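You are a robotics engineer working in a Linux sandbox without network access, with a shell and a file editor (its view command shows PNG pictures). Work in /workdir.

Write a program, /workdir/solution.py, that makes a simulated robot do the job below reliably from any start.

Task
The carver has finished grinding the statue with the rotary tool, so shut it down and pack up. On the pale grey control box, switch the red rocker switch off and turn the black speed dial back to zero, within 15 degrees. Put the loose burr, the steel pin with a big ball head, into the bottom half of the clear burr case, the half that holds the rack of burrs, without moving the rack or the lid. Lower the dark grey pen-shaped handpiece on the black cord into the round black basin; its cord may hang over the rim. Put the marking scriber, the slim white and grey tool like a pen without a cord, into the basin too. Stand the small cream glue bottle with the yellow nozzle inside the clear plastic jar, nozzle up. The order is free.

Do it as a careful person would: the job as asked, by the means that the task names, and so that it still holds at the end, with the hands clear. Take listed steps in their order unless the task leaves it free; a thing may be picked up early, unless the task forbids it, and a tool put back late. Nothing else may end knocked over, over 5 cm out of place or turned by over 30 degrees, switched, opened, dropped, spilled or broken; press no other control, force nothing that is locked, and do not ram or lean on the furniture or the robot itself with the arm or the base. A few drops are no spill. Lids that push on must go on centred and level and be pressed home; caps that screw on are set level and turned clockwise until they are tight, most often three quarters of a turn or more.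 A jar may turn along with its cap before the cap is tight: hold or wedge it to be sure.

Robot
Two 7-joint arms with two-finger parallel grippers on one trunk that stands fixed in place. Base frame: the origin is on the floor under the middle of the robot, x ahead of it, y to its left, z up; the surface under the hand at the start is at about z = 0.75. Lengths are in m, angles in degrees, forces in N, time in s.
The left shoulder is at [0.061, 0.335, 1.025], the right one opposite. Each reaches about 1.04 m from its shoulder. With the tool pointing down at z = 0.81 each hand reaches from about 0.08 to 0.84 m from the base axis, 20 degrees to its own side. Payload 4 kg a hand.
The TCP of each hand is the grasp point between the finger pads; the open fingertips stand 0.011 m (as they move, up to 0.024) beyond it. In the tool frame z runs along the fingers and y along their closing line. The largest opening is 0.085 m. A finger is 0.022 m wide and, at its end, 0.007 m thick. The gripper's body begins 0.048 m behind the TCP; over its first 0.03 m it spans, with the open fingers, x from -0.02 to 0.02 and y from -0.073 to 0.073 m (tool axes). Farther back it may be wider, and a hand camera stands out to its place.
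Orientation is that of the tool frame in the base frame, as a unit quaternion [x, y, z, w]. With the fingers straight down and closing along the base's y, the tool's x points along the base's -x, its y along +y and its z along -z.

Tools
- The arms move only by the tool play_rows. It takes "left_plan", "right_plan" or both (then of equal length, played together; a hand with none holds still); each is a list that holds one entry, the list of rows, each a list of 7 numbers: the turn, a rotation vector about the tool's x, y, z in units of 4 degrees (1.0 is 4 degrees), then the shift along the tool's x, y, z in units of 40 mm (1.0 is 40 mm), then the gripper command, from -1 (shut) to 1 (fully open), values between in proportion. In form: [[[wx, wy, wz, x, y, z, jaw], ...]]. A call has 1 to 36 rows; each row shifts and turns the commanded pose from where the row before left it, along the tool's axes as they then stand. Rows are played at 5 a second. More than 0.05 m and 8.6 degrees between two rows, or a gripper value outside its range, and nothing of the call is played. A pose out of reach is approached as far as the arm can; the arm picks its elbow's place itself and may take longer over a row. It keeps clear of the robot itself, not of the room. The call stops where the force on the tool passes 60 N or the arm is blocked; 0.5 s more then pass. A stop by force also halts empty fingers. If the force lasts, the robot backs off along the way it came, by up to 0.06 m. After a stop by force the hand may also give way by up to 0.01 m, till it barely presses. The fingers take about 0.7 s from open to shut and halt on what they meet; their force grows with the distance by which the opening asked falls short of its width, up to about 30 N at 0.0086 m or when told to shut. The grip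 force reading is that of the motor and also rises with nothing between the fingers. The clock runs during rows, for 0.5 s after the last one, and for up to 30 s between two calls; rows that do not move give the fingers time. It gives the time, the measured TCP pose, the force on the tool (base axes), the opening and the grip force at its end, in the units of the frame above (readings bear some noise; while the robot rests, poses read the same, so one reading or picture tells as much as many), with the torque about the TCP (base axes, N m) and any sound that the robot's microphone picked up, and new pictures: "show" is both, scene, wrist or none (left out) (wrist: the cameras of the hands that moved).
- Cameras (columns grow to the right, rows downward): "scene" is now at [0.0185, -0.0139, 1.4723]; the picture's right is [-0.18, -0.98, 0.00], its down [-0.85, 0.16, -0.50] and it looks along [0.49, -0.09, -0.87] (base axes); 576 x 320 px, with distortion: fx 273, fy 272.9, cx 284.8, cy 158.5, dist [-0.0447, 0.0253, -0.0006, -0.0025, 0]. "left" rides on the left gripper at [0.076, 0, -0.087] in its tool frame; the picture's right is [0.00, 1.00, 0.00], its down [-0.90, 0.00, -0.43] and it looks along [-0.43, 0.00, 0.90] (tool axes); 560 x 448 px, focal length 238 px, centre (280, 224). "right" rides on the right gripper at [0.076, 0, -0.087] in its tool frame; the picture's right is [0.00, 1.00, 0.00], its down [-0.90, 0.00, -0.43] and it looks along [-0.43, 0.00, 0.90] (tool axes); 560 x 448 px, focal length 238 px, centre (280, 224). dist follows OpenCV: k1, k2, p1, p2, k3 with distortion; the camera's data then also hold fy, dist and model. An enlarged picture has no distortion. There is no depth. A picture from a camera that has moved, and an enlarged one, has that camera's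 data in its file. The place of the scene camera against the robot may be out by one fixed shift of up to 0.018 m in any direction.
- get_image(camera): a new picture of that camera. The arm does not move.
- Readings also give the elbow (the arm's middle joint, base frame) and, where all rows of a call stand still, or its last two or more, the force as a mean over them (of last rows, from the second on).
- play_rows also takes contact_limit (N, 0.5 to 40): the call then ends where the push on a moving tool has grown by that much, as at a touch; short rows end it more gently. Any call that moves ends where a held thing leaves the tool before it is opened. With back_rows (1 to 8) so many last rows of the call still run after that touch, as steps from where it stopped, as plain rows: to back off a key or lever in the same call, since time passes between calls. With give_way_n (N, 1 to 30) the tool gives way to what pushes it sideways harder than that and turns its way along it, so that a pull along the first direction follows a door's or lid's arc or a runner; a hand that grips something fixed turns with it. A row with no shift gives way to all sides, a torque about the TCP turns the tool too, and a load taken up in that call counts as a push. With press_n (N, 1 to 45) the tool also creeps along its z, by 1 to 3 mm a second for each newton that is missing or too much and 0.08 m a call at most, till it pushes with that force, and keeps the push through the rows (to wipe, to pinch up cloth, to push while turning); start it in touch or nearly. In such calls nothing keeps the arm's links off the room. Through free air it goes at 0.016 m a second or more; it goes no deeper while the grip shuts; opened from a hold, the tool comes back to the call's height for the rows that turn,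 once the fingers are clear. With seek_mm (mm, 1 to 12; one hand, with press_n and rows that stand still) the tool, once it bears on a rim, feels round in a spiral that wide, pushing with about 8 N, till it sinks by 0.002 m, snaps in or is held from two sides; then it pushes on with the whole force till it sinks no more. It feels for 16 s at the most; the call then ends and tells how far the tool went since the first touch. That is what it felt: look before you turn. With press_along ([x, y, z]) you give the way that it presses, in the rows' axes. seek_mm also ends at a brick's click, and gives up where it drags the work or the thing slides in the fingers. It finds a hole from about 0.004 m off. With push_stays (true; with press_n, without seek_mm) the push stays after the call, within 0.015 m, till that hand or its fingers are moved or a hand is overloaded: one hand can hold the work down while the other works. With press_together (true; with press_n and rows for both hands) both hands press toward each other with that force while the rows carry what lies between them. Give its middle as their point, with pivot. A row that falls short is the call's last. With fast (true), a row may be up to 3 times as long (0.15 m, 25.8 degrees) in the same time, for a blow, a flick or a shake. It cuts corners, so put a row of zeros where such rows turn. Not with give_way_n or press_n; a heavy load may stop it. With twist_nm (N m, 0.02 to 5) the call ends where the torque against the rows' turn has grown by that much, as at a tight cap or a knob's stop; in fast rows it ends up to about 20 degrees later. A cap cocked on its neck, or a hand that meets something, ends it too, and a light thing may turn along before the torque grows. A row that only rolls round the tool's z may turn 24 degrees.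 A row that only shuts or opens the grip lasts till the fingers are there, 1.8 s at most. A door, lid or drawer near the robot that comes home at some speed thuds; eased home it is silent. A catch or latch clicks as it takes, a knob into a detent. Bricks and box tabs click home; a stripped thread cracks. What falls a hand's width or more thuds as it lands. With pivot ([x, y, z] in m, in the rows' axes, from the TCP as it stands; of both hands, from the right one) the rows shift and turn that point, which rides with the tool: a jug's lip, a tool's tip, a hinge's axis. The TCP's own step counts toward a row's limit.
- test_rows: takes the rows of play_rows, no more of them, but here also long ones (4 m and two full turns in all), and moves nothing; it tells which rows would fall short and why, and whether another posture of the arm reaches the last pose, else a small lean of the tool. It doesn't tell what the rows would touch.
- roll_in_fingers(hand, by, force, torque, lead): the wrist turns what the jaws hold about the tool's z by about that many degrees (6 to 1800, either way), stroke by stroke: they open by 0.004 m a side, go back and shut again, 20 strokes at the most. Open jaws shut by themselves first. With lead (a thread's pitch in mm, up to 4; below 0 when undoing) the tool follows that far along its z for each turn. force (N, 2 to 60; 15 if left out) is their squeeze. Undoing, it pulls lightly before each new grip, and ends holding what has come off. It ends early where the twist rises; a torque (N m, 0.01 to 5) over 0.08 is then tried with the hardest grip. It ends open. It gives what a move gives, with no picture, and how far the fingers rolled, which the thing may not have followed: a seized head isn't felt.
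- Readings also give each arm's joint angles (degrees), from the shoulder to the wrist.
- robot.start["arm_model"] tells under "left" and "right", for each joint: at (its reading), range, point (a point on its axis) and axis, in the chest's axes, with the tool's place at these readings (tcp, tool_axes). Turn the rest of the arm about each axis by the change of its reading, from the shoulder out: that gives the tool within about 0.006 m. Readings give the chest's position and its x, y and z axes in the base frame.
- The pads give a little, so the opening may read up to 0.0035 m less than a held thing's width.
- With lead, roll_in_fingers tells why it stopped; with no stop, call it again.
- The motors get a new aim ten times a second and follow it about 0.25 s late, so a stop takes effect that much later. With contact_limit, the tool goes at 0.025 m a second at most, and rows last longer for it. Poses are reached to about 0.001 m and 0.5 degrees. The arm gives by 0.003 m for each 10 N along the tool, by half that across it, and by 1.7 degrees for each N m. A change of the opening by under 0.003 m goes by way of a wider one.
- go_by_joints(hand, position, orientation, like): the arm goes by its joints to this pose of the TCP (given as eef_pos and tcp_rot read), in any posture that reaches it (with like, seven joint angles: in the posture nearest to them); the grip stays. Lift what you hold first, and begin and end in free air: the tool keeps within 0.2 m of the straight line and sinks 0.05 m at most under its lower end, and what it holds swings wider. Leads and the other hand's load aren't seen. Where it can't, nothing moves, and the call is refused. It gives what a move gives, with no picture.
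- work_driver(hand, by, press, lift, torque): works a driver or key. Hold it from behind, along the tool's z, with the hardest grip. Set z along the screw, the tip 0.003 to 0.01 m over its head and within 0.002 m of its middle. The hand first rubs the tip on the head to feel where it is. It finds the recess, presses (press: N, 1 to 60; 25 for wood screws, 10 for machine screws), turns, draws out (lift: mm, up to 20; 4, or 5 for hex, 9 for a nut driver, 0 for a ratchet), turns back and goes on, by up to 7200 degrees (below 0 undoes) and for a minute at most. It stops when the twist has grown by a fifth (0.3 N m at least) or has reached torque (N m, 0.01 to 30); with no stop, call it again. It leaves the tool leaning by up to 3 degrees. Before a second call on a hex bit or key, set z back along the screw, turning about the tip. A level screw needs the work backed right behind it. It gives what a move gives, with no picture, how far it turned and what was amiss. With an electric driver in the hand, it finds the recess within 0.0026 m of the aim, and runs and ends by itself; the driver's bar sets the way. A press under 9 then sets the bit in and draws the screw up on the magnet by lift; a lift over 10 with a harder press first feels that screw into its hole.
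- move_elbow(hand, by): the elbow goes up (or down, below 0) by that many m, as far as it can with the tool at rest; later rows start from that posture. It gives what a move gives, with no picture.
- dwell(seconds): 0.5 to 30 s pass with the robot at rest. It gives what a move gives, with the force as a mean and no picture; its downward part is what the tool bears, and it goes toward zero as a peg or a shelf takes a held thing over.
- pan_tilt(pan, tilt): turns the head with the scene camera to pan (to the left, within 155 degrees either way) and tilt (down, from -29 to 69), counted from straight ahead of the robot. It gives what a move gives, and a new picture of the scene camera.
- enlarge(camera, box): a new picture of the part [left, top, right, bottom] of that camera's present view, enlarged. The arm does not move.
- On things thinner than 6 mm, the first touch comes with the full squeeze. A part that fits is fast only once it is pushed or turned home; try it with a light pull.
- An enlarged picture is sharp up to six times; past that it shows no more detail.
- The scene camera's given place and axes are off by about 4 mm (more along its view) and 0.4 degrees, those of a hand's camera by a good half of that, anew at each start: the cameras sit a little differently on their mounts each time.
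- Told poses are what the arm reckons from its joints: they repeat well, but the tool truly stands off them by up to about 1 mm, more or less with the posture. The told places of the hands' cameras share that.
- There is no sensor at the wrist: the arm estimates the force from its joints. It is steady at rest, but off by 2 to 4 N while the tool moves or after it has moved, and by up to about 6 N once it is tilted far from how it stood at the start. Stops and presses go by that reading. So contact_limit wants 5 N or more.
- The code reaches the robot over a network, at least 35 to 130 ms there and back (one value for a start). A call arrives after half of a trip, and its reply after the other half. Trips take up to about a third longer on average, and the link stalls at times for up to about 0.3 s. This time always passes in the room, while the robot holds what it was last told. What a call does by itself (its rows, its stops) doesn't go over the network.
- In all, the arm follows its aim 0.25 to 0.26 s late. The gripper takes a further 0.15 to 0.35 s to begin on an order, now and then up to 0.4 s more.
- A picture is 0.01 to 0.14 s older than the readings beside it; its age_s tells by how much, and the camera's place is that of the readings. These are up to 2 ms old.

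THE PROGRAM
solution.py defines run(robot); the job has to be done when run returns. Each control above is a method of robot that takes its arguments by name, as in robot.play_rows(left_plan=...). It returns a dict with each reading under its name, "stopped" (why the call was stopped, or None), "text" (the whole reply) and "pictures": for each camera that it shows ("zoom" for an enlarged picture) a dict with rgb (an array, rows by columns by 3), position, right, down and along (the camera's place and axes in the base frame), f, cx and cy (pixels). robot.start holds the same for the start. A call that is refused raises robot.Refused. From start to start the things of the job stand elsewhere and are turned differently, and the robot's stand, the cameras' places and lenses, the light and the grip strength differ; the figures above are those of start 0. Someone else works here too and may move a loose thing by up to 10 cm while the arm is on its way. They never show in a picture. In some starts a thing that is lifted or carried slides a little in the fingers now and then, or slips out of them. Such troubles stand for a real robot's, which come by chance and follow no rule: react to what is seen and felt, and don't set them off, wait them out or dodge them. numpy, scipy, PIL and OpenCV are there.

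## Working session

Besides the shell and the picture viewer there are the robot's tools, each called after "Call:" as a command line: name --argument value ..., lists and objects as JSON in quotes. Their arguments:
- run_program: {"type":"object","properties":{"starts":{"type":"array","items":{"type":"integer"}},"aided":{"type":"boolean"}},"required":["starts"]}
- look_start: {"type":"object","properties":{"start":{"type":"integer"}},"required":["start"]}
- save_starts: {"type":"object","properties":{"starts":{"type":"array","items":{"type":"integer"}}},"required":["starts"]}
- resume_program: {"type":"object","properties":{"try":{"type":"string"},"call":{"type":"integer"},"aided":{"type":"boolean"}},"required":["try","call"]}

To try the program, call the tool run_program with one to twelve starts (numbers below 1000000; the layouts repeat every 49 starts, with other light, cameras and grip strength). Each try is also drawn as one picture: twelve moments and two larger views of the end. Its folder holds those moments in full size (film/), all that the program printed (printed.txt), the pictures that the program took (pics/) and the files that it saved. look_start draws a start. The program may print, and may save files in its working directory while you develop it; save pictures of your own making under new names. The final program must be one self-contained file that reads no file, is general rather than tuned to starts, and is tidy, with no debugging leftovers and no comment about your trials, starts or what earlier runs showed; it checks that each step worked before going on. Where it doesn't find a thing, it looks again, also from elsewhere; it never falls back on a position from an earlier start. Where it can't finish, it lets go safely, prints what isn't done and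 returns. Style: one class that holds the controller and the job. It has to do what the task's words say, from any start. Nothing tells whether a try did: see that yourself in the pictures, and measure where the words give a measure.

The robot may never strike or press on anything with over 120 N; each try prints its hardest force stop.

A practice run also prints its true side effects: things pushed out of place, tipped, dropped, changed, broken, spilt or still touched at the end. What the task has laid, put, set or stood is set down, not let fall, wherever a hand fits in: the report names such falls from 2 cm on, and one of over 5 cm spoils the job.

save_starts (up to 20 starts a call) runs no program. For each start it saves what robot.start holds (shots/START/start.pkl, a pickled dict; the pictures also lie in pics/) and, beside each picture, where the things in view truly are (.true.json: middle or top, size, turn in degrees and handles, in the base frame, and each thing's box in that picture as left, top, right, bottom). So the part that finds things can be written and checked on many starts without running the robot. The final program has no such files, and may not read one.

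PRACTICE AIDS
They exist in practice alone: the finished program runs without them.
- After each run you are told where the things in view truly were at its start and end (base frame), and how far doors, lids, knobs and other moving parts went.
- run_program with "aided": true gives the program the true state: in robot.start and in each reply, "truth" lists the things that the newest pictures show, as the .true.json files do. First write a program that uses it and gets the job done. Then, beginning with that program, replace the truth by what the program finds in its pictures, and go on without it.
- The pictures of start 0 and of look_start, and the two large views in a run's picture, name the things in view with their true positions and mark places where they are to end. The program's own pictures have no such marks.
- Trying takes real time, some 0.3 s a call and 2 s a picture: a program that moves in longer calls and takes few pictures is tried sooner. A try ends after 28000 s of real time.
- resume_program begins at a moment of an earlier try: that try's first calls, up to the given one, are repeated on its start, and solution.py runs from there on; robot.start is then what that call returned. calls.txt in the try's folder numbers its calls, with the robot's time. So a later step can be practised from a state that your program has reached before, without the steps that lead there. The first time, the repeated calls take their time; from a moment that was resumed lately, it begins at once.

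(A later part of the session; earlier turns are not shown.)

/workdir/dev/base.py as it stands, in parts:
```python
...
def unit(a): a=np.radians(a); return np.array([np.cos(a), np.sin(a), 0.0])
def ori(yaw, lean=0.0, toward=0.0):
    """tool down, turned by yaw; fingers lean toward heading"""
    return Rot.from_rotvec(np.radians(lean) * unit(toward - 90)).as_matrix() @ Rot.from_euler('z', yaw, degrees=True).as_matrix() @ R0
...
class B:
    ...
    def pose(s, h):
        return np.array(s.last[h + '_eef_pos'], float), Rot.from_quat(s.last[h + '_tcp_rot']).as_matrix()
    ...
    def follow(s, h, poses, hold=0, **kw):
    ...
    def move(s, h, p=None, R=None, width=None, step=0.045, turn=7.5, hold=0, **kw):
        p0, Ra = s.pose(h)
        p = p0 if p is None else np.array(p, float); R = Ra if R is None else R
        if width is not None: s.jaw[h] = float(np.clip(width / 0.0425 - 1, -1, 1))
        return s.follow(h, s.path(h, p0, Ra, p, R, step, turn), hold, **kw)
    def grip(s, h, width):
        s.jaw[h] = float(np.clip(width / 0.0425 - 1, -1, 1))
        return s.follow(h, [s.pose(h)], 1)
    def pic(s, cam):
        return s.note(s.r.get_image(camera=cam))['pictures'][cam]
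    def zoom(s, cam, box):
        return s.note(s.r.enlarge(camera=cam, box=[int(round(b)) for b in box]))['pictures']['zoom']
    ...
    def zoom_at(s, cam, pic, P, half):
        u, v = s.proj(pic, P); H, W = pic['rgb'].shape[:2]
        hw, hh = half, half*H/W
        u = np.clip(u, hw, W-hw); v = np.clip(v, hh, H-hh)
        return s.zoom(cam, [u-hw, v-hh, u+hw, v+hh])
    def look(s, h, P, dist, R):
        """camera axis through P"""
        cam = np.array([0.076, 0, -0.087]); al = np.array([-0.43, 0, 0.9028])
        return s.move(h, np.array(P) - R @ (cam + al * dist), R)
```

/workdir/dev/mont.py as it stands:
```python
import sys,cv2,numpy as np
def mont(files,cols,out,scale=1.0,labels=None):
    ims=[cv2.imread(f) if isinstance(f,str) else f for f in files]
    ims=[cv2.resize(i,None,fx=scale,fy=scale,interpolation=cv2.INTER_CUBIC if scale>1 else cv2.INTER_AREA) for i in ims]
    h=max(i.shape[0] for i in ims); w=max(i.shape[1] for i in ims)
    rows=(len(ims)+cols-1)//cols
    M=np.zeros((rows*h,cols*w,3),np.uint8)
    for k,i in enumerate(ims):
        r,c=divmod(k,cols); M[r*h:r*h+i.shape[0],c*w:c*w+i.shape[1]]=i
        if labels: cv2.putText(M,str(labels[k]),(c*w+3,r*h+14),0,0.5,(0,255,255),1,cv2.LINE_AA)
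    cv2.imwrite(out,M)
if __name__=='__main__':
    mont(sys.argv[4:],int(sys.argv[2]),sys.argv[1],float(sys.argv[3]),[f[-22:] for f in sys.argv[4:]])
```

View /workdir/view/a.png

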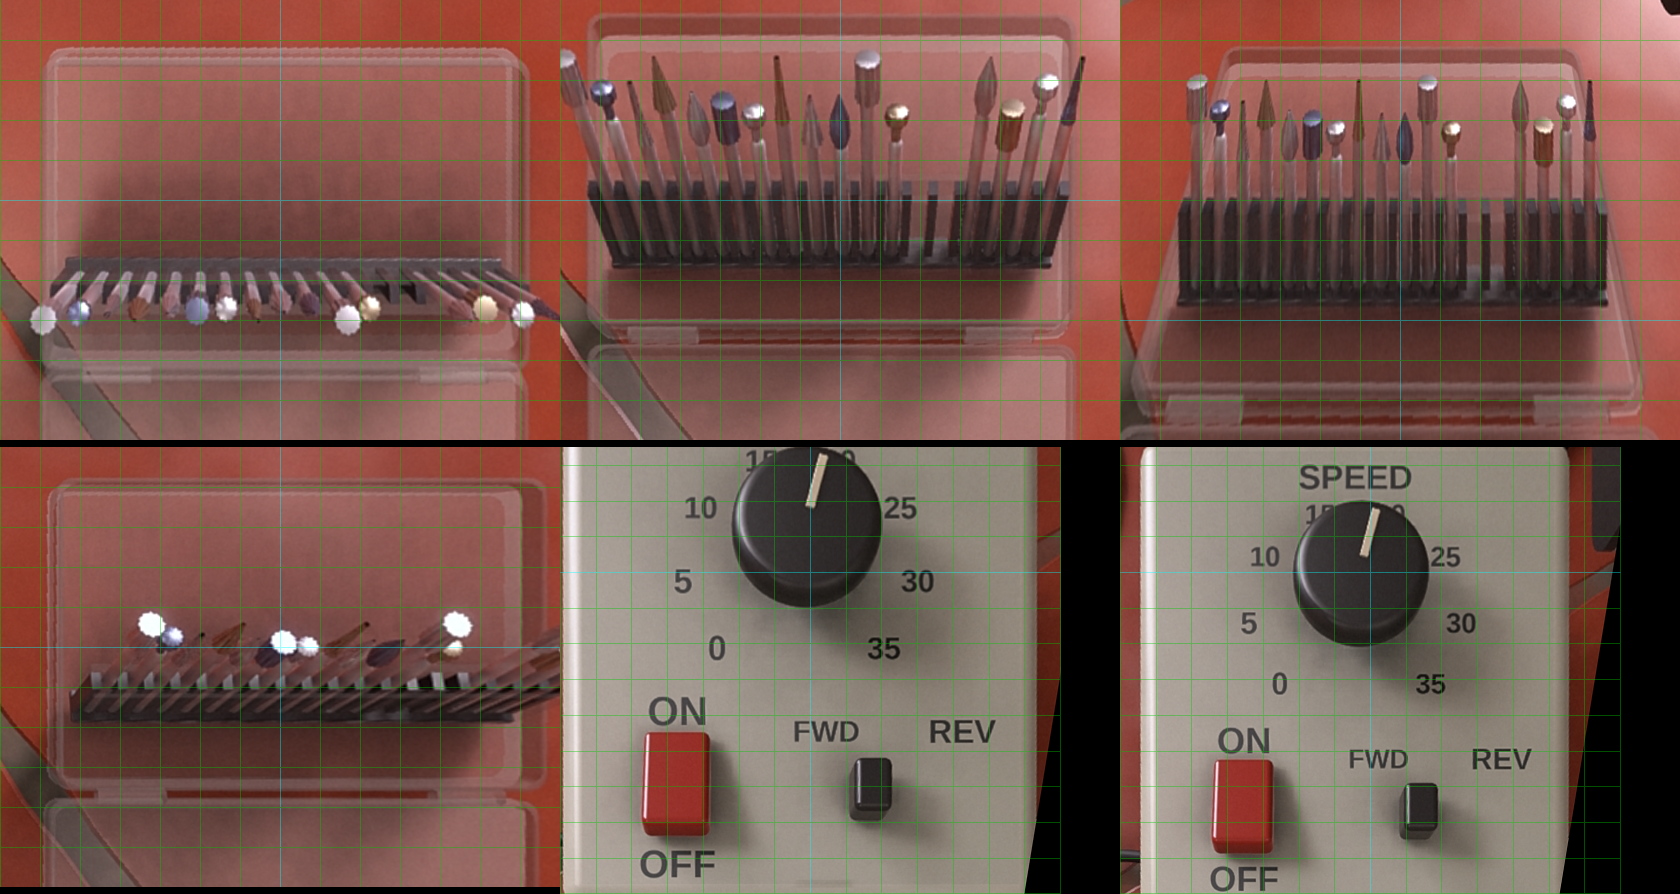

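View /workdir/view/b.png

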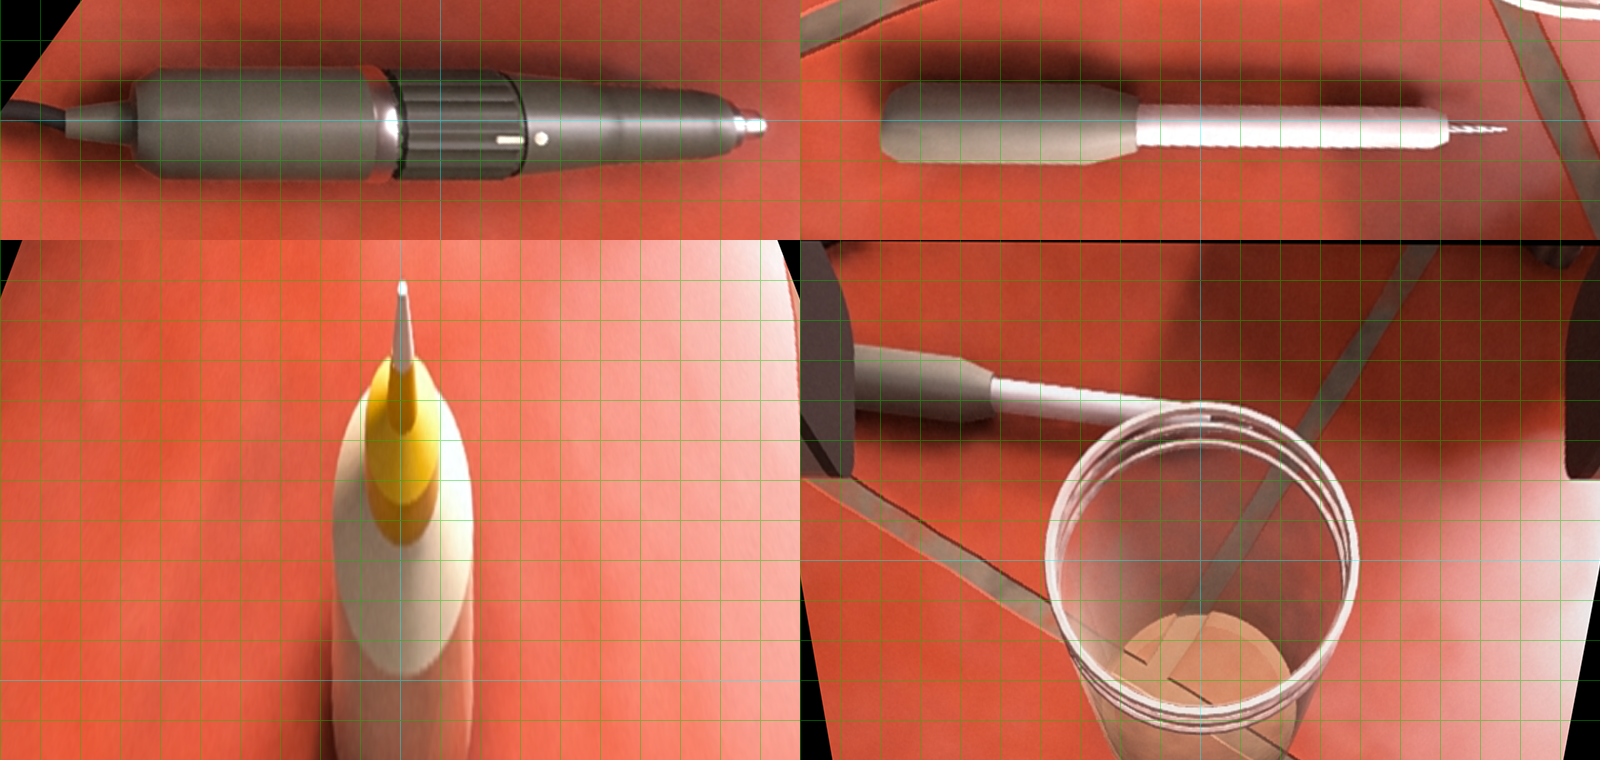

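```bash
cd /workdir; cat dev/base.py > solution.py; cat >> solution.py <<'E'
UP=np.array([0,0,1.0])
def show(b,*names):
    for n in names: b.p('      TRUE',n,{k:v for k,v in b.T.get(n,{}).items() if k in('centre','now','yaw','tilt','foot_top_z')})
def run(robot):
    b = B(robot); T = b.T
    sw = np.array(T['power switch']['pivot']); dl = np.array(T['speed dial']['pivot'])
    h='right'
    R=ori(180,25,0)
    b.move(h,[0.55,-0.35,1.0],ori(180,10,0),width=0.0)
    edge=np.array([-0.010,0,0.0235])
    P=sw+[-0.008,0,0.03]
    b.look(h,sw,0.2,R); q=b.pic(h); b.zoom_at(h,q,sw+[0.02,0,0],70)
    b.move(h,P-R@edge,R)
    b.move(h,P-R@edge-0.03*UP,R,step=0.002,contact_limit=8)
    b.p('edge at',b.pose(h)[0]+R@edge)
    b.look(h,sw,0.2,R); q=b.pic(h); b.zoom_at(h,q,sw+[0.02,0,0],70); show(b,'power switch')
    pad=np.array([0,0,0.014]); C=dl+[0,0,0.016]
    for k in range(3):
        R=ori(180-35,25,-35)
        b.move(h,C+0.04*UP-R@pad,R,width=0.055)
        b.move(h,C-R@pad,R,step=0.005,contact_limit=8)
        b.grip(h,0.030)
        b.follow(h,[(C-ori(180+a,25,a)@pad,ori(180+a,25,a)) for a in np.arange(-32,36,3)],twist_nm=0.4)
        b.grip(h,0.055)
        p,R=b.pose(h); b.move(h,p+0.04*UP); b.pic(h); show(b,'speed dial','motor control box')
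    b.move(h,[0.55,-0.35,1.0],ori(180,10,0))
    # burr
    br=np.array(T['round burr']['centre']); cs=np.array(T['burr case_top']['top']); cy=T['burr case_top']['yaw']
    b.move(h,[br[0],br[1],0.83],ori(180),width=0.018); b.pic(h)
    b.move(h,[br[0],br[1],0.76],ori(180),step=0.004,contact_limit=5)
    b.move(h,b.pose(h)[0]+0.0007*UP)
    b.grip(h,0); b.move(h,b.pose(h)[0]+0.09*UP,step=0.02); b.pic(h); show(b,'round burr')
    R=ori(180+cy,22,cy-90); tip=np.array([0,0,0.0215]); C=cs+0.017*unit(cy+90)
    b.move(h,C+0.09*UP-R@tip,R); b.pic(h)
    b.move(h,C-0.03*R[:,2]+0.007*UP-R@tip,R)
    b.move(h,C+0.007*UP-R@tip,R,step=0.004,contact_limit=5); b.pic(h); show(b,'round burr')
    b.grip(h,0.008); b.pic(h); show(b,'round burr')
    b.move(h,b.pose(h)[0]-0.09*R[:,2],step=0.015); b.pic(h); show(b,'round burr','burr case_top')
    b.move(h,[0.35,-0.45,1.05],ori(180))
    # left
    h='left'; bs=np.array(T['black rubber basin_top']['top'])
    sc=np.array(T['marking scriber']['centre']); a=98
    G=sc-0.032*unit(a); G[2]=0.7755
    b.move(h,G+0.12*UP,ori(a),width=0.045); b.pic(h)
    b.move(h,G,step=0.01,contact_limit=8); b.grip(h,0.0); b.move(h,G+0.12*UP,step=0.02); b.pic(h); show(b,'marking scriber')
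    D=bs-0.032*unit(180)+0.02*unit(-90); D[2]=G[2]+0.12
    b.move(h,D,ori(180),step=0.025); b.pic(h); D[2]=G[2]
    b.move(h,D+0.04*UP,step=0.02); b.move(h,D,step=0.004,contact_limit=5); show(b,'marking scriber'); b.grip(h,0.035); b.move(h,D+0.13*UP); b.pic(h); show(b,'marking scriber')
    hp=np.array(T['rotary handpiece']['centre']); a=36
    G=hp-0.032*unit(a); G[2]=0.7765
    b.move(h,G+0.12*UP,ori(a+180),width=0.055); b.pic(h)
    b.move(h,G,step=0.01,contact_limit=8); b.grip(h,0.0); b.move(h,G+0.11*UP,step=0.02); b.pic(h); b.pic('scene'); show(b,'rotary handpiece')
    D=bs-0.032*unit(130)+0.015*unit(40); D[2]=G[2]+0.11
    b.move(h,D,ori(310),step=0.02); b.pic(h); D[2]=G[2]
    b.move(h,D+0.04*UP,step=0.02); b.move(h,D,step=0.004,contact_limit=5); show(b,'rotary handpiece'); b.grip(h,0.045); b.move(h,D+0.13*UP); b.pic(h); show(b,'rotary handpiece')
    gl=np.array(T['glue bottle']['centre']); jar=np.array(T['plastic jar']['centre'])
    R=ori(180-32,15,180-32); tip=np.array([0,0,0.0242]); G=gl.copy(); G[2]=0.75+0.0545
    b.move(h,G+0.12*UP-R@tip,R,width=0.04); b.pic(h)
    b.move(h,G-R@tip,R,step=0.01,contact_limit=8); b.grip(h,0.0); b.pic(h); b.move(h,G+0.115*UP-R@tip,step=0.02); b.pic(h); show(b,'glue bottle')
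    D=jar.copy(); D[2]=G[2]
    b.move(h,D+0.115*UP-R@tip,step=0.02); b.pic(h)
    b.move(h,D+0.03*UP-R@tip,step=0.01,contact_limit=6); b.move(h,D-R@tip,step=0.003,contact_limit=5); b.pic(h); show(b,'glue bottle','plastic jar')
    b.grip(h,0.026); b.move(h,D+0.1*UP-R@tip,step=0.01); b.pic(h); show(b,'glue bottle','plastic jar')
    b.move(h,[0.35,0.45,1.05],ori(180)); b.pic('scene')
E
```

```text
(no output)
```

Call:
run_program --starts '[0]' --aided true

```text
start 0: the program ran to its end; ended at 150 s after 92 calls; force stops 0; side effects: none; picture: runs/007_start0/film.png
truly, at the start (base frame, m): power switch middle [0.739, -0.316, 0.842], turned to 14.0 degrees (shut -14.0, open 14.0); speed dial middle [0.799, -0.35, 0.853], turned to 150.0 degrees (shut 0.0, open 270.0); round burr middle [0.386, -0.39, 0.753], turned -90.0 degrees; burr case top [0.3, -0.291, 0.754], turned -4.0 degrees; rotary handpiece middle [0.676, 0.231, 0.763], turned 126.0 degrees; black rubber basin top [0.34, -0.01, 0.754], turned -90.0 degrees; marking scriber middle [0.506, 0.213, 0.759], turned 98.0 degrees; glue bottle middle [0.233, 0.228, 0.799], turned -176.0 degrees; plastic jar top [0.4, 0.27, 0.753], turned -90.0 degrees; plastic jar middle [0.4, 0.27, 0.797], turned -90.0 degrees; black rubber basin middle [0.34, -0.01, 0.786], turned -90.0 degrees; burr case lid middle [0.295, -0.368, 0.753], turned to 180.0 degrees (shut 0.0, open 180.0); collet ring middle [0.676, 0.231, 0.763], turned to -0.0 degrees (shut 0.0, open 60.0); drum burr middle [0.308, -0.3, 0.781], turned -4.0 degrees; flame burr middle [0.331, -0.302, 0.781], turned -4.0 degrees; cone burr middle [0.268, -0.297, 0.781], turned -4.0 degrees
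truly, at the end (base frame, m): power switch middle [0.737, -0.316, 0.842], turned to -14.0 degrees (shut -14.0, open 14.0); speed dial middle [0.799, -0.35, 0.853], turned to 2.7 degrees (shut 0.0, open 270.0); round burr middle [0.299, -0.284, 0.757], turned 74.0 degrees; burr case top [0.3, -0.287, 0.754], turned -4.0 degrees; rotary handpiece middle [0.358, -0.002, 0.786], turned -158.0 degrees; black rubber basin top [0.34, -0.01, 0.754], turned -90.0 degrees; marking scriber middle [0.342, -0.028, 0.763], turned -180.0 degrees; glue bottle middle [0.4, 0.27, 0.803], turned 179.0 degrees; ball burr middle [0.343, -0.3, 0.779], turned -4.0 degrees; flame burr middle [0.331, -0.298, 0.781], turned -4.0 degrees; needle burr middle [0.349, -0.299, 0.781], turned -4.0 degrees; drum burr middle [0.308, -0.297, 0.781], turned -4.0 degrees; drum burr middle [0.337, -0.3, 0.776], turned -4.0 degrees; ball burr middle [0.314, -0.299, 0.776], turned -4.0 degrees; burr case lid middle [0.295, -0.365, 0.753], turned to 180.0 degrees (shut 0.0, open 180.0); flame burr middle [0.302, -0.298, 0.777], turned -4.0 degrees
truly, parts that move: power switch turns from -14 (shut) to 14 (open) degrees: 14 at the start, -14 to 14 on the way, -14 at the end; speed dial turns from 0 (shut) to 270 (open) degrees: 150 at the start, 2.7 to 150.1 on the way, 2.7 at the end; burr case lid turns from 0 (shut) to 180 (open) degrees: 180 at the start, 180 to 180 on the way, 180 at the end; collet ring turns from 0 (shut) to 60 (open) degrees: -0 at the start, -0 to -0 on the way, 0 at the end; direction switch slides from 0 (shut) to 16 (open) mm: 0 at the start, 0 to 0 on the way, 0 at the end; burr rack turns from 0 (shut) to 75 (open) degrees: 72.1 at the start, 72.1 to 72.1 on the way, 72.1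 at the end
```

```bash
cd /workdir; sed 's/ stop None//; s/stopped in row/row/; s/ (right hand)//; s/ (left hand)//; s/ q \[[^]]*\]//' runs/007_start0/log.txt | cut -c1-200
```

```text
t=5.6 r at [ 0.5503 -0.3498  0.9997] err [ 0.3  0.2 -0.3] 0.4d F [0.8, 0.0, -0.6] M [-0.04, -0.08, -0.01] w 0.0 g 24.1
t=7.0 r at [ 0.7079 -0.3156  0.9292] err [0.4 0.4 1.2] 0.5d F [0.7, 0.4, 0.0] M [-0.1, -0.04, -0.09] w 0.0 g 24.3
t=8.1 r at [ 0.729  -0.3163  0.894 ] err [-0.1 -0.3 -0.5] 0.3d F [0.2, -0.1, 0.0] M [0.12, -0.12, -0.03] w 0.0 g 24.1
t=11.9 r at [ 0.7288 -0.3159  0.8704] err [-0.3  0.1  5.9] 0.3d F [0.3, -1.5, 0.5] M [0.23, -0.02, 0.05] w 0.0 g 20.1 stop row 15: the force on the tool changed by as much as was asked; the
    ['heard: click']
edge at [ 0.72966845 -0.3159      0.84487558]
t=12.9 r at [ 0.7073 -0.3163  0.927 ] err [-0.2 -0.3 -1. ] 0.4d F [0.5, 0.1, -1.0] M [-0.07, -0.1, -0.19] w 0.0 g 24.9
      TRUE power switch {'centre': [0.737, -0.316, 0.842], 'now': -14.0}
t=14.9 r at [ 0.7949 -0.347   0.9076] err [ 0.7 -0.4  0.9] 0.4d F [0.4, -0.4, 0.0] M [-0.03, 0.01, -0.18] w 0.0547 g 0.1
t=17.3 r at [ 0.7943 -0.3469  0.866 ] err [ 0.1 -0.3 -0.7] 0.4d F [-0.7, 0.1, 1.1] M [0.1, -0.02, 0.04] w 0.0547 g 0.1
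t=18.9 r at [ 0.7943 -0.3467  0.8663] err [0.  0.2 0.3] 0.1d F [0.2, -0.4, 0.5] M [0.02, 0.18, -0.05] w 0.0375 g 23.3
t=24.3 r at [ 0.7944 -0.3529  0.8666] err [ 0.3  0.4 -0.1] 0.4d F [1.1, 1.8, 0.7] M [-0.2, -0.14, 0.03] w 0.0375 g 23.2
t=25.9 r at [ 0.7941 -0.3531  0.8668] err [-0.3 -0.2  0.2] 0.5d F [0.1, -0.1, 0.7] M [0.02, 0.02, -0.05] w 0.0552 g 0.1
t=26.7 r at [ 0.7937 -0.3532  0.9051] err [-0.4 -0.1 -1.7] 0.1d F [0.5, 0.1, -0.8] M [0.06, 0.09, 0.05] w 0.0547 g 0.1
      TRUE speed dial {'centre': [0.799, -0.35, 0.853], 'now': 80.7}
      TRUE motor control box {'centre': [0.78, -0.35, 0.794], 'yaw': -90.0, 'tilt': 0, 'foot_top_z': [0.75, 0.838]}
t=29.4 r at [ 0.7943 -0.3471  0.9087] err [ 0.1 -0.5  2. ] 0.3d F [-0.2, -0.1, 0.0] M [-0.02, -0.17, -0.14] w 0.0547 g 0.0
t=31.8 r at [ 0.7938 -0.3463  0.8664] err [-0.4  0.3 -0.3] 0.4d F [0.1, -1.1, 0.9] M [0.09, 0.14, -0.02] w 0.0552 g 0.2
t=33.8 r at [ 0.7938 -0.3464  0.8666] err [ 0.  -0.1  0.2] 0.1d F [0.5, -1.2, 0.4] M [-0.03, 0.25, -0.02] w 0.0375 g 22.7
t=39.0 r at [ 0.7939 -0.3534  0.8667] err [-0.2 -0.1  0. ] 0.2d F [0.5, 0.4, -0.7] M [-0.28, 0.04, 0.11] w 0.0375 g 23.3
t=40.4 r at [ 0.7941 -0.3534  0.8667] err [0.2 0.  0. ] 0.4d F [0.5, 0.4, -0.3] M [-0.02, 0.06, -0.04] w 0.0552 g 0.0
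t=41.1 r at [ 0.7938 -0.3533  0.9058] err [-0.3  0.1 -0.9] 0.2d F [0.4, -1.9, -2.0] M [0.13, -0.06, 0.07] w 0.0552 g 0.1
      TRUE speed dial {'centre': [0.799, -0.35, 0.853], 'now': 11.3}
      TRUE motor control box {'centre': [0.78, -0.35, 0.794], 'yaw': -90.0, 'tilt': 0, 'foot_top_z': [0.75, 0.838]}
t=43.9 r at [ 0.7945 -0.3467  0.9076] err [ 0.3 -0.1  0.9] 0.6d F [0.3, -1.3, -0.2] M [0.22, 0.07, -0.09] w 0.0552 g 0.1
t=46.2 r at [ 0.7938 -0.346   0.8659] err [-0.4  0.6 -0.8] 0.4d F [0.8, -2.1, 1.0] M [0.3, 0.12, -0.03] w 0.0552 g 0.1
t=47.9 r at [ 0.7938 -0.3461  0.8664] err [ 0.  -0.1  0.5] 0.1d F [-0.9, -1.4, -0.3] M [0.2, -0.19, 0.07] w 0.0375 g 23.5
t=49.6 r at [ 0.7934 -0.3476  0.8663] err [-0.7  5.7 -0.4] 55.9d F [-1.1, -0.5, 0.5] M [-0.09, 0.02, -0.03] w 0.0373 g 23.4 stop row 6: the torque grew by the amount asked; the commanded pose is 
t=51.6 r at [ 0.7934 -0.3476  0.8663] err [0. 0. 0.] 0.0d F [-0.1, -1.4, -0.9] M [0.1, -0.06, 0.02] w 0.0547 g 0.1
t=52.4 r at [ 0.7928 -0.3479  0.9063] err [-0.6 -0.3  0. ] 0.1d F [-0.1, 0.0, -1.3] M [0.03, -0.06, 0.01] w 0.0547 g 0.1
      TRUE speed dial {'centre': [0.799, -0.35, 0.853], 'now': 2.7}
      TRUE motor control box {'centre': [0.78, -0.35, 0.794], 'yaw': -90.0, 'tilt': 0, 'foot_top_z': [0.75, 0.838]}
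t=54.3 r at [ 0.5501 -0.3492  0.9991] err [ 0.1  0.8 -0.9] 0.6d F [0.7, 0.0, -0.4] M [0.08, 0.15, -0.07] w 0.0547 g 0.1
t=56.3 r at [ 0.3849 -0.3899  0.8318] err [-1.1  0.1  1.8] 0.5d F [0.6, -0.6, -1.6] M [0.01, 0.02, -0.02] w 0.0179 g 0.1
t=60.2 r at [ 0.386  -0.3898  0.7741] err [ 0.   0.2 14.1] 0.4d F [0.1, -1.1, 1.2] M [0.17, 0.01, 0.01] w 0.0179 g 0.0 stop row 16: the force on the tool changed by as much as was asked; the
t=61.0 r at [ 0.3866 -0.3902  0.7753] err [ 0.6 -0.4  0.5] 0.0d F [0.0, 1.1, -0.9] M [-0.18, 0.02, -0.04] w 0.0179 g 0.1
t=62.6 r at [ 0.3866 -0.3903  0.7753] err [ 0.  -0.1  0. ] 0.5d F [0.1, 0.6, 1.8] M [-0.1, 0.02, 0.03] w 0.0028 g 24.8
t=64.2 r at [ 0.3863 -0.3902  0.8651] err [-0.3  0.1 -0.2] 0.0d F [0.7, -0.3, -2.9] M [0.06, 0.16, -0.19] w 0.0028 g 24.2
      TRUE round burr {'centre': [0.385, -0.391, 0.843], 'yaw': -92.0, 'tilt': 87, 'foot_top_z': [0.836, 0.849]}
t=66.0 r at [ 0.3016 -0.2656  0.8642] err [-0.1  0.4  0.3] 0.5d F [-0.2, 0.6, 0.8] M [-0.02, -0.08, -0.18] w 0.0028 g 24.6
t=67.2 r at [ 0.3021 -0.2557  0.8081] err [-0.4 -0.9 -0.6] 0.3d F [0.2, 0.5, 0.9] M [0.15, -0.07, -0.07] w 0.0028 g 24.4
t=69.3 r at [ 0.3024 -0.2657  0.7813] err [0.7 0.3 0.4] 0.2d F [0.4, -0.6, -0.4] M [-0.03, 0.06, 0.02] w 0.0028 g 23.9
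      TRUE round burr {'centre': [0.301, -0.274, 0.761], 'yaw': -96.0, 'tilt': 87, 'foot_top_z': [0.754, 0.767]}
t=71.0 r at [ 0.3023 -0.2657  0.7813] err [-0.1  0.   0. ] 0.0d F [0.3, -0.4, 1.3] M [0.14, -0.13, -0.08] w 0.008 g 0.0
      TRUE round burr {'centre': [0.299, -0.284, 0.757], 'yaw': 74.0, 'tilt': 87, 'foot_top_z': [0.752, 0.762]}
t=72.9 r at [ 0.3043 -0.2319  0.8649] err [-0.4  0.2  0.2] 0.2d F [0.3, -1.2, -0.4] M [0.12, 0.0, -0.21] w 0.008 g 0.1
      TRUE round burr {'centre': [0.299, -0.284, 0.757], 'yaw': 74.0, 'tilt': 87, 'foot_top_z': [0.752, 0.762]}
      TRUE burr case_top {'yaw': -4.0}
t=75.4 r at [ 0.3506 -0.45    1.0508] err [0.6 0.  0.8] 0.5d F [0.6, 0.2, -0.6] M [-0.01, -0.02, -0.11] w 0.008 g 0.1
t=78.8 l at [0.5113 0.1815 0.8954] err [ 0.8  0.2 -0.1] 0.2d F [0.7, -1.3, -0.2] M [0.4, -0.2, -0.04] w 0.0453 g 0.1
t=84.3 l at [0.5111 0.1818 0.7756] err [0.6 0.5 0.1] 0.2d F [1.0, -1.4, 0.4] M [0.39, -0.13, 0.04] w 0.0453 g 0.0
t=86.1 l at [0.511  0.1819 0.7758] err [-0.1  0.1  0.2] 0.1d F [0.9, -1.2, 0.5] M [0.36, -0.12, -0.11] w 0.0177 g 30.0
t=87.9 l at [0.5097 0.181  0.8947] err [-0.8 -0.3 -0.8] 0.1d F [0.1, -1.4, -1.0] M [0.38, -0.15, -0.13] w 0.0177 g 29.6
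      TRUE marking scriber {'centre': [0.506, 0.212, 0.878], 'yaw': 98.0, 'tilt': 7, 'foot_top_z': [0.868, 0.888]}
t=90.9 l at [ 0.3727 -0.0304  0.8954] err [ 0.7 -0.4 -0.1] 0.3d F [0.5, -0.6, 0.5] M [0.13, -0.06, -0.21] w 0.0177 g 30.0
t=92.4 l at [ 0.3726 -0.0299  0.8146] err [ 0.6  0.1 -0.9] 0.1d F [1.7, -1.1, -0.3] M [0.21, 0.02, 0.04] w 0.0177 g 29.5
t=95.2 l at [ 0.3718 -0.0296  0.7796] err [-0.2  0.4  4.1] 0.1d F [0.5, -1.7, 0.0] M [0.12, -0.15, 0.17] w 0.0177 g 29.9 stop row 10: the force on the tool changed by as much as was asked; the 
      TRUE marking scriber {'centre': [0.342, -0.029, 0.763], 'yaw': -180.0, 'tilt': 7, 'foot_top_z': [0.752, 0.773]}
t=96.6 l at [ 0.3718 -0.0296  0.7796] err [0. 0. 0.] 0.0d F [0.3, -1.6, -0.5] M [0.25, -0.22, 0.11] w 0.0357 g 0.1
t=97.9 l at [ 0.3717 -0.0302  0.9058] err [-0.3 -0.2  0.3] 0.1d F [2.7, -2.2, -0.3] M [0.33, 0.3, -0.11] w 0.0357 g 0.0
      TRUE marking scriber {'centre': [0.342, -0.029, 0.763], 'yaw': -180.0, 'tilt': 9, 'foot_top_z': [0.753, 0.773]}
t=100.7 l at [0.6496 0.2133 0.8963] err [-0.5  1.1 -0.2] 0.3d F [0.4, -0.6, 0.0] M [0.14, -0.25, 0.04] w 0.0557 g 0.1
t=106.2 l at [0.6499 0.2115 0.776 ] err [-0.2 -0.7 -0.5] 0.1d F [0.6, -0.4, -0.9] M [0.02, -0.27, -0.03] w 0.0557 g 0.0
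t=107.6 l at [0.6504 0.2122 0.7761] err [0.5 0.7 0.1] 0.1d F [1.2, -1.2, -0.8] M [0.27, -0.18, -0.14] w 0.0283 g 29.4
t=109.4 l at [0.6501 0.2119 0.8862] err [-0.  -0.3 -0.3] 0.1d F [0.9, -1.0, -4.0] M [0.23, 0.0, 0.0] w 0.0283 g 29.8
      TRUE rotary handpiece {'centre': [0.676, 0.232, 0.873], 'yaw': 126.0, 'tilt': 91, 'foot_top_z': [0.858, 0.889]}
t=114.0 l at [ 0.373  -0.0242  0.8868] err [0.9 0.7 0.3] 0.2d F [0.8, -0.9, -1.1] M [0.18, -0.17, -0.02] w 0.0283 g 29.8
t=115.5 l at [ 0.3721 -0.0265  0.8184] err [ 0.  -1.6  1.9] 0.6d F [3.0, -2.8, 1.2] M [-0.09, 0.02, -0.1] w 0.0283 g 29.4
t=117.2 l at [ 0.3736 -0.0274  0.8085] err [ 1.5 -2.5 32. ] 0.6d F [1.7, -2.1, 1.5] M [0.11, 0.02, -0.06] w 0.0283 g 29.4 stop row 5: the force on the tool changed by as much as was asked; the c
      TRUE rotary handpiece {'centre': [0.355, -0.004, 0.786], 'yaw': -140.0, 'tilt': 111, 'foot_top_z': [0.745, 0.828]}
t=118.5 l at [ 0.3737 -0.0273  0.8076] err [ 0.1  0.1 -0.9] 0.5d F [2.3, -1.6, 0.4] M [0.37, 0.22, -0.09] w 0.0449 g 0.2
t=119.9 l at [ 0.3715 -0.0244  0.9064] err [-0.6  0.5 -0.1] 0.1d F [0.1, -0.9, -1.0] M [0.28, -0.21, 0.15] w 0.0449 g 0.1
      TRUE rotary handpiece {'centre': [0.358, -0.002, 0.786], 'yaw': -158.0, 'tilt': 111, 'foot_top_z': [0.739, 0.833]}
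t=125.0 l at [0.2375 0.2251 0.9473] err [-0.8  0.4 -0.6] 0.3d F [1.1, -1.6, 0.0] M [0.45, -0.01, -0.09] w 0.0407 g 0.1
t=130.5 l at [0.238  0.2249 0.828 ] err [-0.3  0.2  0.1] 0.2d F [0.8, -2.0, 0.1] M [0.28, -0.08, -0.01] w 0.0407 g 0.1
t=132.1 l at [0.2379 0.2249 0.8281] err [-0.1  0.   0.1] 0.0d F [0.7, -1.9, 0.2] M [0.4, -0.09, 0.07] w 0.0189 g 29.8
t=134.0 l at [0.2384 0.2239 0.9429] err [ 0.1 -0.8  0. ] 0.0d F [0.7, -1.9, -1.1] M [0.66, -0.11, -0.06] w 0.0189 g 29.7
      TRUE glue bottle {'centre': [0.234, 0.227, 0.914], 'yaw': -176.0, 'tilt': 0, 'foot_top_z': [0.865, 0.963]}
t=136.5 l at [0.4058 0.2669 0.9416] err [ 0.5  0.2 -1.3] 0.2d F [1.1, -2.4, -1.1] M [0.56, -0.01, -0.07] w 0.0189 g 29.6
t=140.6 l at [0.4055 0.2664 0.8582] err [ 0.2 -0.3  0.3] 0.2d F [0.9, -1.2, 0.3] M [0.5, -0.02, 0.03] w 0.0189 g 29.7
t=143.5 l at [0.4049 0.2668 0.8322] err [-0.4  0.1  4.3] 0.0d F [1.0, -1.6, -0.9] M [0.5, 0.04, -0.13] w 0.0189 g 30.1 stop row 11: the force on the tool changed by as much as was asked; the 
      TRUE glue bottle {'centre': [0.401, 0.27, 0.803], 'yaw': 180.0, 'tilt': 1, 'foot_top_z': [0.754, 0.852]}
      TRUE plastic jar {'centre': [0.4, 0.27, 0.797], 'yaw': -90.0, 'tilt': 0, 'foot_top_z': [0.75, 0.844]}
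t=145.0 l at [0.405  0.2668 0.8322] err [0.1 0.  0. ] 0.0d F [1.0, -1.3, -1.2] M [0.44, 0.09, -0.11] w 0.0255 g 0.1
t=147.6 l at [0.4043 0.2672 0.9275] err [-1.   0.5 -0.4] 0.1d F [1.0, -2.5, -1.9] M [0.5, -0.1, -0.31] w 0.0255 g 0.1
      TRUE glue bottle {'centre': [0.4, 0.27, 0.803], 'yaw': 179.0, 'tilt': 0, 'foot_top_z': [0.754, 0.852]}
      TRUE plastic jar {'centre': [0.4, 0.27, 0.797], 'yaw': -90.0, 'tilt': 0, 'foot_top_z': [0.75, 0.844]}
t=150.3 l at [0.3518 0.4492 1.0497] err [ 1.8 -0.8 -0.3] 0.2d F [1.4, -0.9, -0.5] M [0.29, 0.09, 0.06] w 0.0255 g 0.2
```

View /workdir/runs/007_start0/film.png

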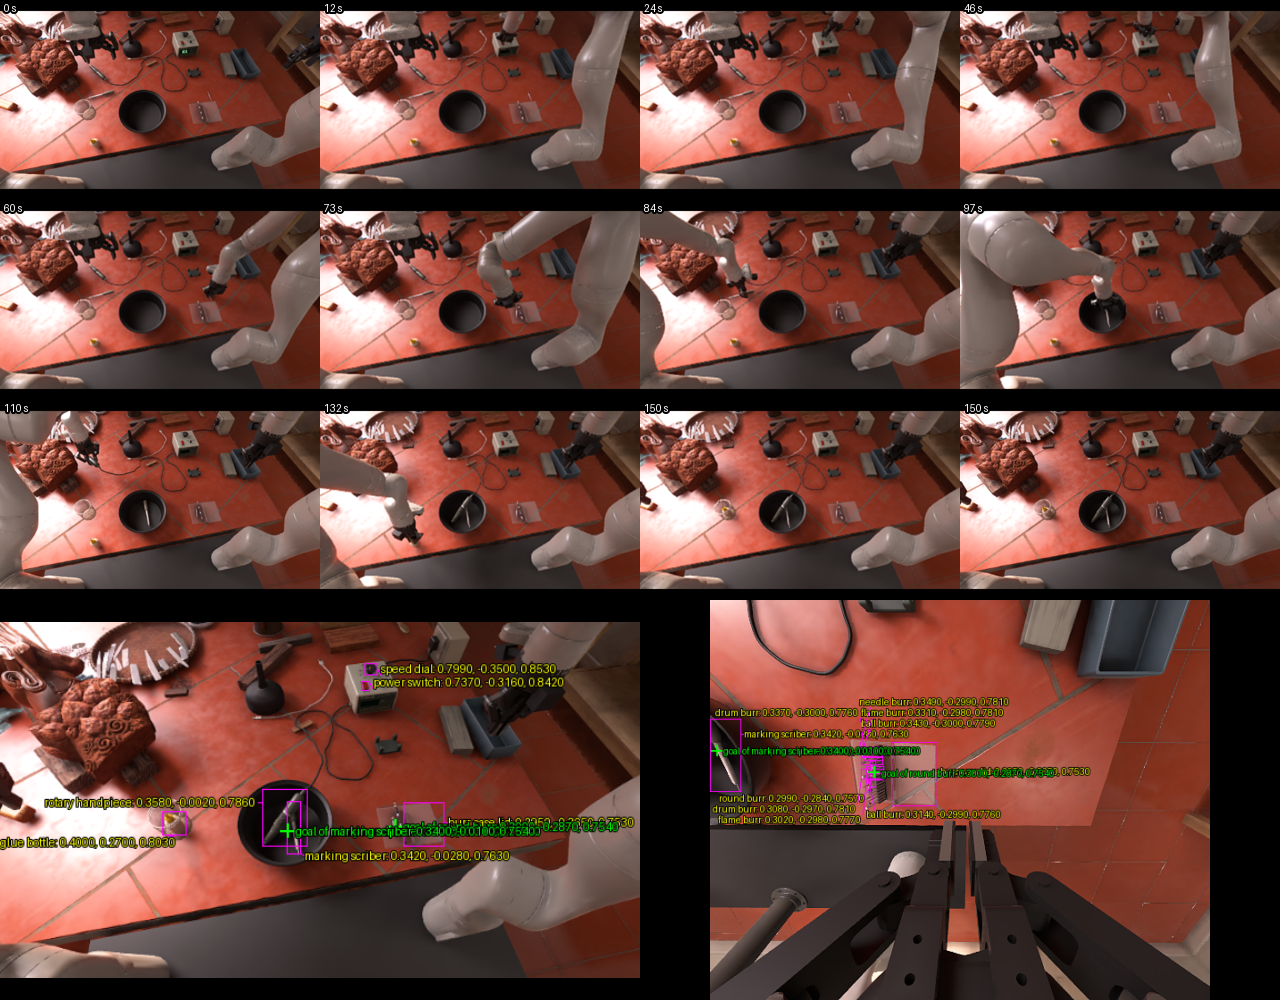

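```bash
cd /workdir; P=runs/007_start0/pics; ls $P | grep png | tr '\n' ' '; L=($(ls $P/*_left.png)); R=($(ls $P/*_right.png)); Z=($(ls $P/*_zoom.png)); python3 dev/mont.py view/a.png 4 0.8 ${Z[0]} ${Z[1]} ${R[7]} ${R[9]} ${L[5]} ${L[6]} ${L[7]} ${L[8]} ${L[10]} ${L[12]} ${L[13]} ${L[14]}
```

```text
000_left.png 000_right.png 000_scene.png 004_right.png 005_zoom.png 010_right.png 011_zoom.png 020_right.png 029_right.png 038_right.png 041_right.png 047_right.png 050_right.png 053_right.png 055_right.png 058_right.png 062_left.png 067_left.png 070_left.png 076_left.png 078_left.png 083_left.png 084_scene.png 086_left.png 092_left.png 095_left.png 099_left.png 101_left.png 103_left.png 107_left.png 110_left.png 113_scene.png 
```

View /workdir/view/a.png

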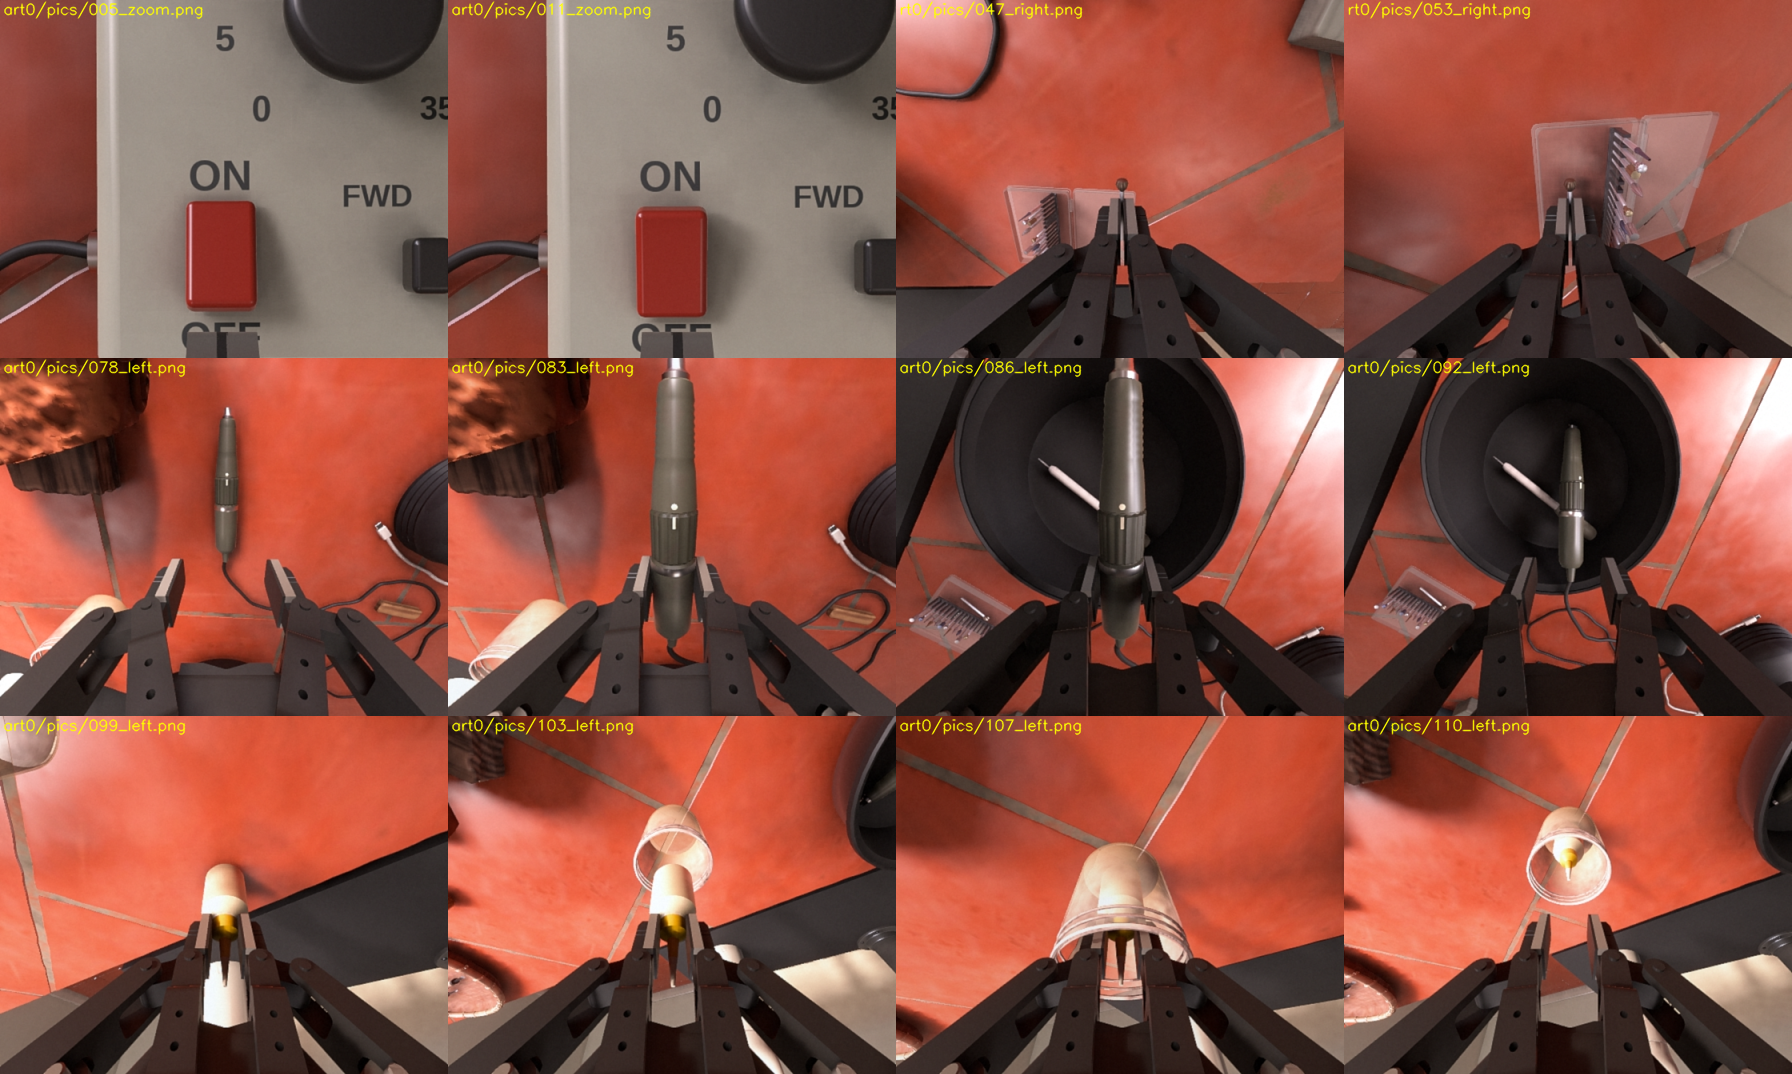

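```bash
cd /workdir; cat dev/base.py > solution.py; cat >> solution.py <<'E'
UP=np.array([0,0,1.0])
def run(robot):
    b = B(robot); T = b.T
    cs=np.array(T['burr case_top']['top']); cy=T['burr case_top']['yaw']; bs=np.array(T['black rubber basin_top']['top'])
    h='right'
    def probe(name,P,R,z0):
        b.move(h,[P[0],P[1],0.88],R,width=0); b.move(h,[P[0],P[1],z0+0.024],R); b.move(h,[P[0],P[1],0.77],R,step=0.002,contact_limit=5)
        print(name, round(b.pose(h)[0][2]-0.024,4)); b.move(h,[P[0],P[1],0.88],R)
    b.move(h,[0.33,-0.35,0.95],ori(90+cy),width=0)
    probe('wall',cs+0.040*unit(cy+90),ori(90+cy),0.772)
    probe('floor',cs+0.021*unit(cy+90),ori(90+cy),0.765)
    probe('lid',cs-0.08*unit(cy+90),ori(90+cy),0.765)
    probe('rim',bs+0.111*unit(-60),ori(120),0.83)
    for r in (0,0.06,0.075): probe('basin %g'%r,bs+r*unit(-60),ori(120),0.78)
    b.move(h,[0.3,-0.02,1.0],ori(180),width=0.085); q=b.pic(h)
    b.move(h,[0.3,-0.15,0.95],ori(180),width=0.085); q=b.pic(h)
    b.zoom(h,[170,240,270,320]); b.zoom(h,[290,240,390,320])
E
```

```text
(no output)
```

Call:
run_program --starts '[0]' --aided true

```text
start 0: the program ran to its end; ended at 50 s after 35 calls; force stops 0; side effects: none; picture: runs/008_start0/film.png
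truly, at the start (base frame, m): power switch middle [0.739, -0.316, 0.842], turned to 14.0 degrees (shut -14.0, open 14.0); speed dial middle [0.799, -0.35, 0.853], turned to 150.0 degrees (shut 0.0, open 270.0); round burr middle [0.386, -0.39, 0.753], turned -90.0 degrees; burr case top [0.3, -0.291, 0.754], turned -4.0 degrees; rotary handpiece middle [0.676, 0.231, 0.763], turned 126.0 degrees; black rubber basin top [0.34, -0.01, 0.754], turned -90.0 degrees; marking scriber middle [0.506, 0.213, 0.759], turned 98.0 degrees; glue bottle middle [0.233, 0.228, 0.799], turned -176.0 degrees; plastic jar top [0.4, 0.27, 0.753], turned -90.0 degrees; plastic jar middle [0.4, 0.27, 0.797], turned -90.0 degrees; black rubber basin middle [0.34, -0.01, 0.786], turned -90.0 degrees; burr case lid middle [0.295, -0.368, 0.753], turned to 180.0 degrees (shut 0.0, open 180.0); collet ring middle [0.676, 0.231, 0.763], turned to -0.0 degrees (shut 0.0, open 60.0); drum burr middle [0.308, -0.3, 0.781], turned -4.0 degrees; flame burr middle [0.331, -0.302, 0.781], turned -4.0 degrees; cone burr middle [0.268, -0.297, 0.781], turned -4.0 degrees
truly, at the end (base frame, m): power switch middle [0.739, -0.316, 0.842], turned to 14.0 degrees (shut -14.0, open 14.0); round burr middle [0.386, -0.39, 0.753], turned -90.0 degrees; burr case top [0.3, -0.291, 0.754], turned -4.0 degrees; rotary handpiece middle [0.676, 0.231, 0.763], turned 126.0 degrees; black rubber basin top [0.34, -0.01, 0.754], turned -90.0 degrees; marking scriber middle [0.506, 0.213, 0.759], turned 98.0 degrees; glue bottle middle [0.233, 0.228, 0.799], turned -176.0 degrees; plastic jar top [0.4, 0.27, 0.753], turned -90.0 degrees; drum burr middle [0.308, -0.3, 0.781], turned -4.0 degrees; cone burr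 middle [0.268, -0.297, 0.781], turned -4.0 degrees; black rubber basin middle [0.34, -0.01, 0.786], turned -90.0 degrees; drum burr middle [0.25, -0.296, 0.781], turned -4.0 degrees; drum burr middle [0.279, -0.3, 0.777], turned -4.0 degrees; ball burr middle [0.256, -0.297, 0.778], turned -4.0 degrees; ball burr middle [0.285, -0.3, 0.776], turned -4.0 degrees; cone burr middle [0.296, -0.301, 0.777], turned -4.0 degrees
truly, parts that move: power switch turns from -14 (shut) to 14 (open) degrees: 14 at the start, 14 to 14 on the way, 14 at the end; speed dial turns from 0 (shut) to 270 (open) degrees: 150 at the start, 150 to 150 on the way, 150 at the end; burr case lid turns from 0 (shut) to 180 (open) degrees: 180 at the start, 180 to 180 on the way, 180 at the end; collet ring turns from 0 (shut) to 60 (open) degrees: -0 at the start, -0 to -0 on the way, -0 at the end; burr rack turns from 0 (shut) to 75 (open) degrees: 72.1 at the start, 72.1 to 72.1 on the way, 72.1 at the end
wall 0.7618
floor 0.7539
lid 0.7541
rim 0.8219
basin 0 0.7541
basin 0.06 0.754
basin 0.075 0.7539
```

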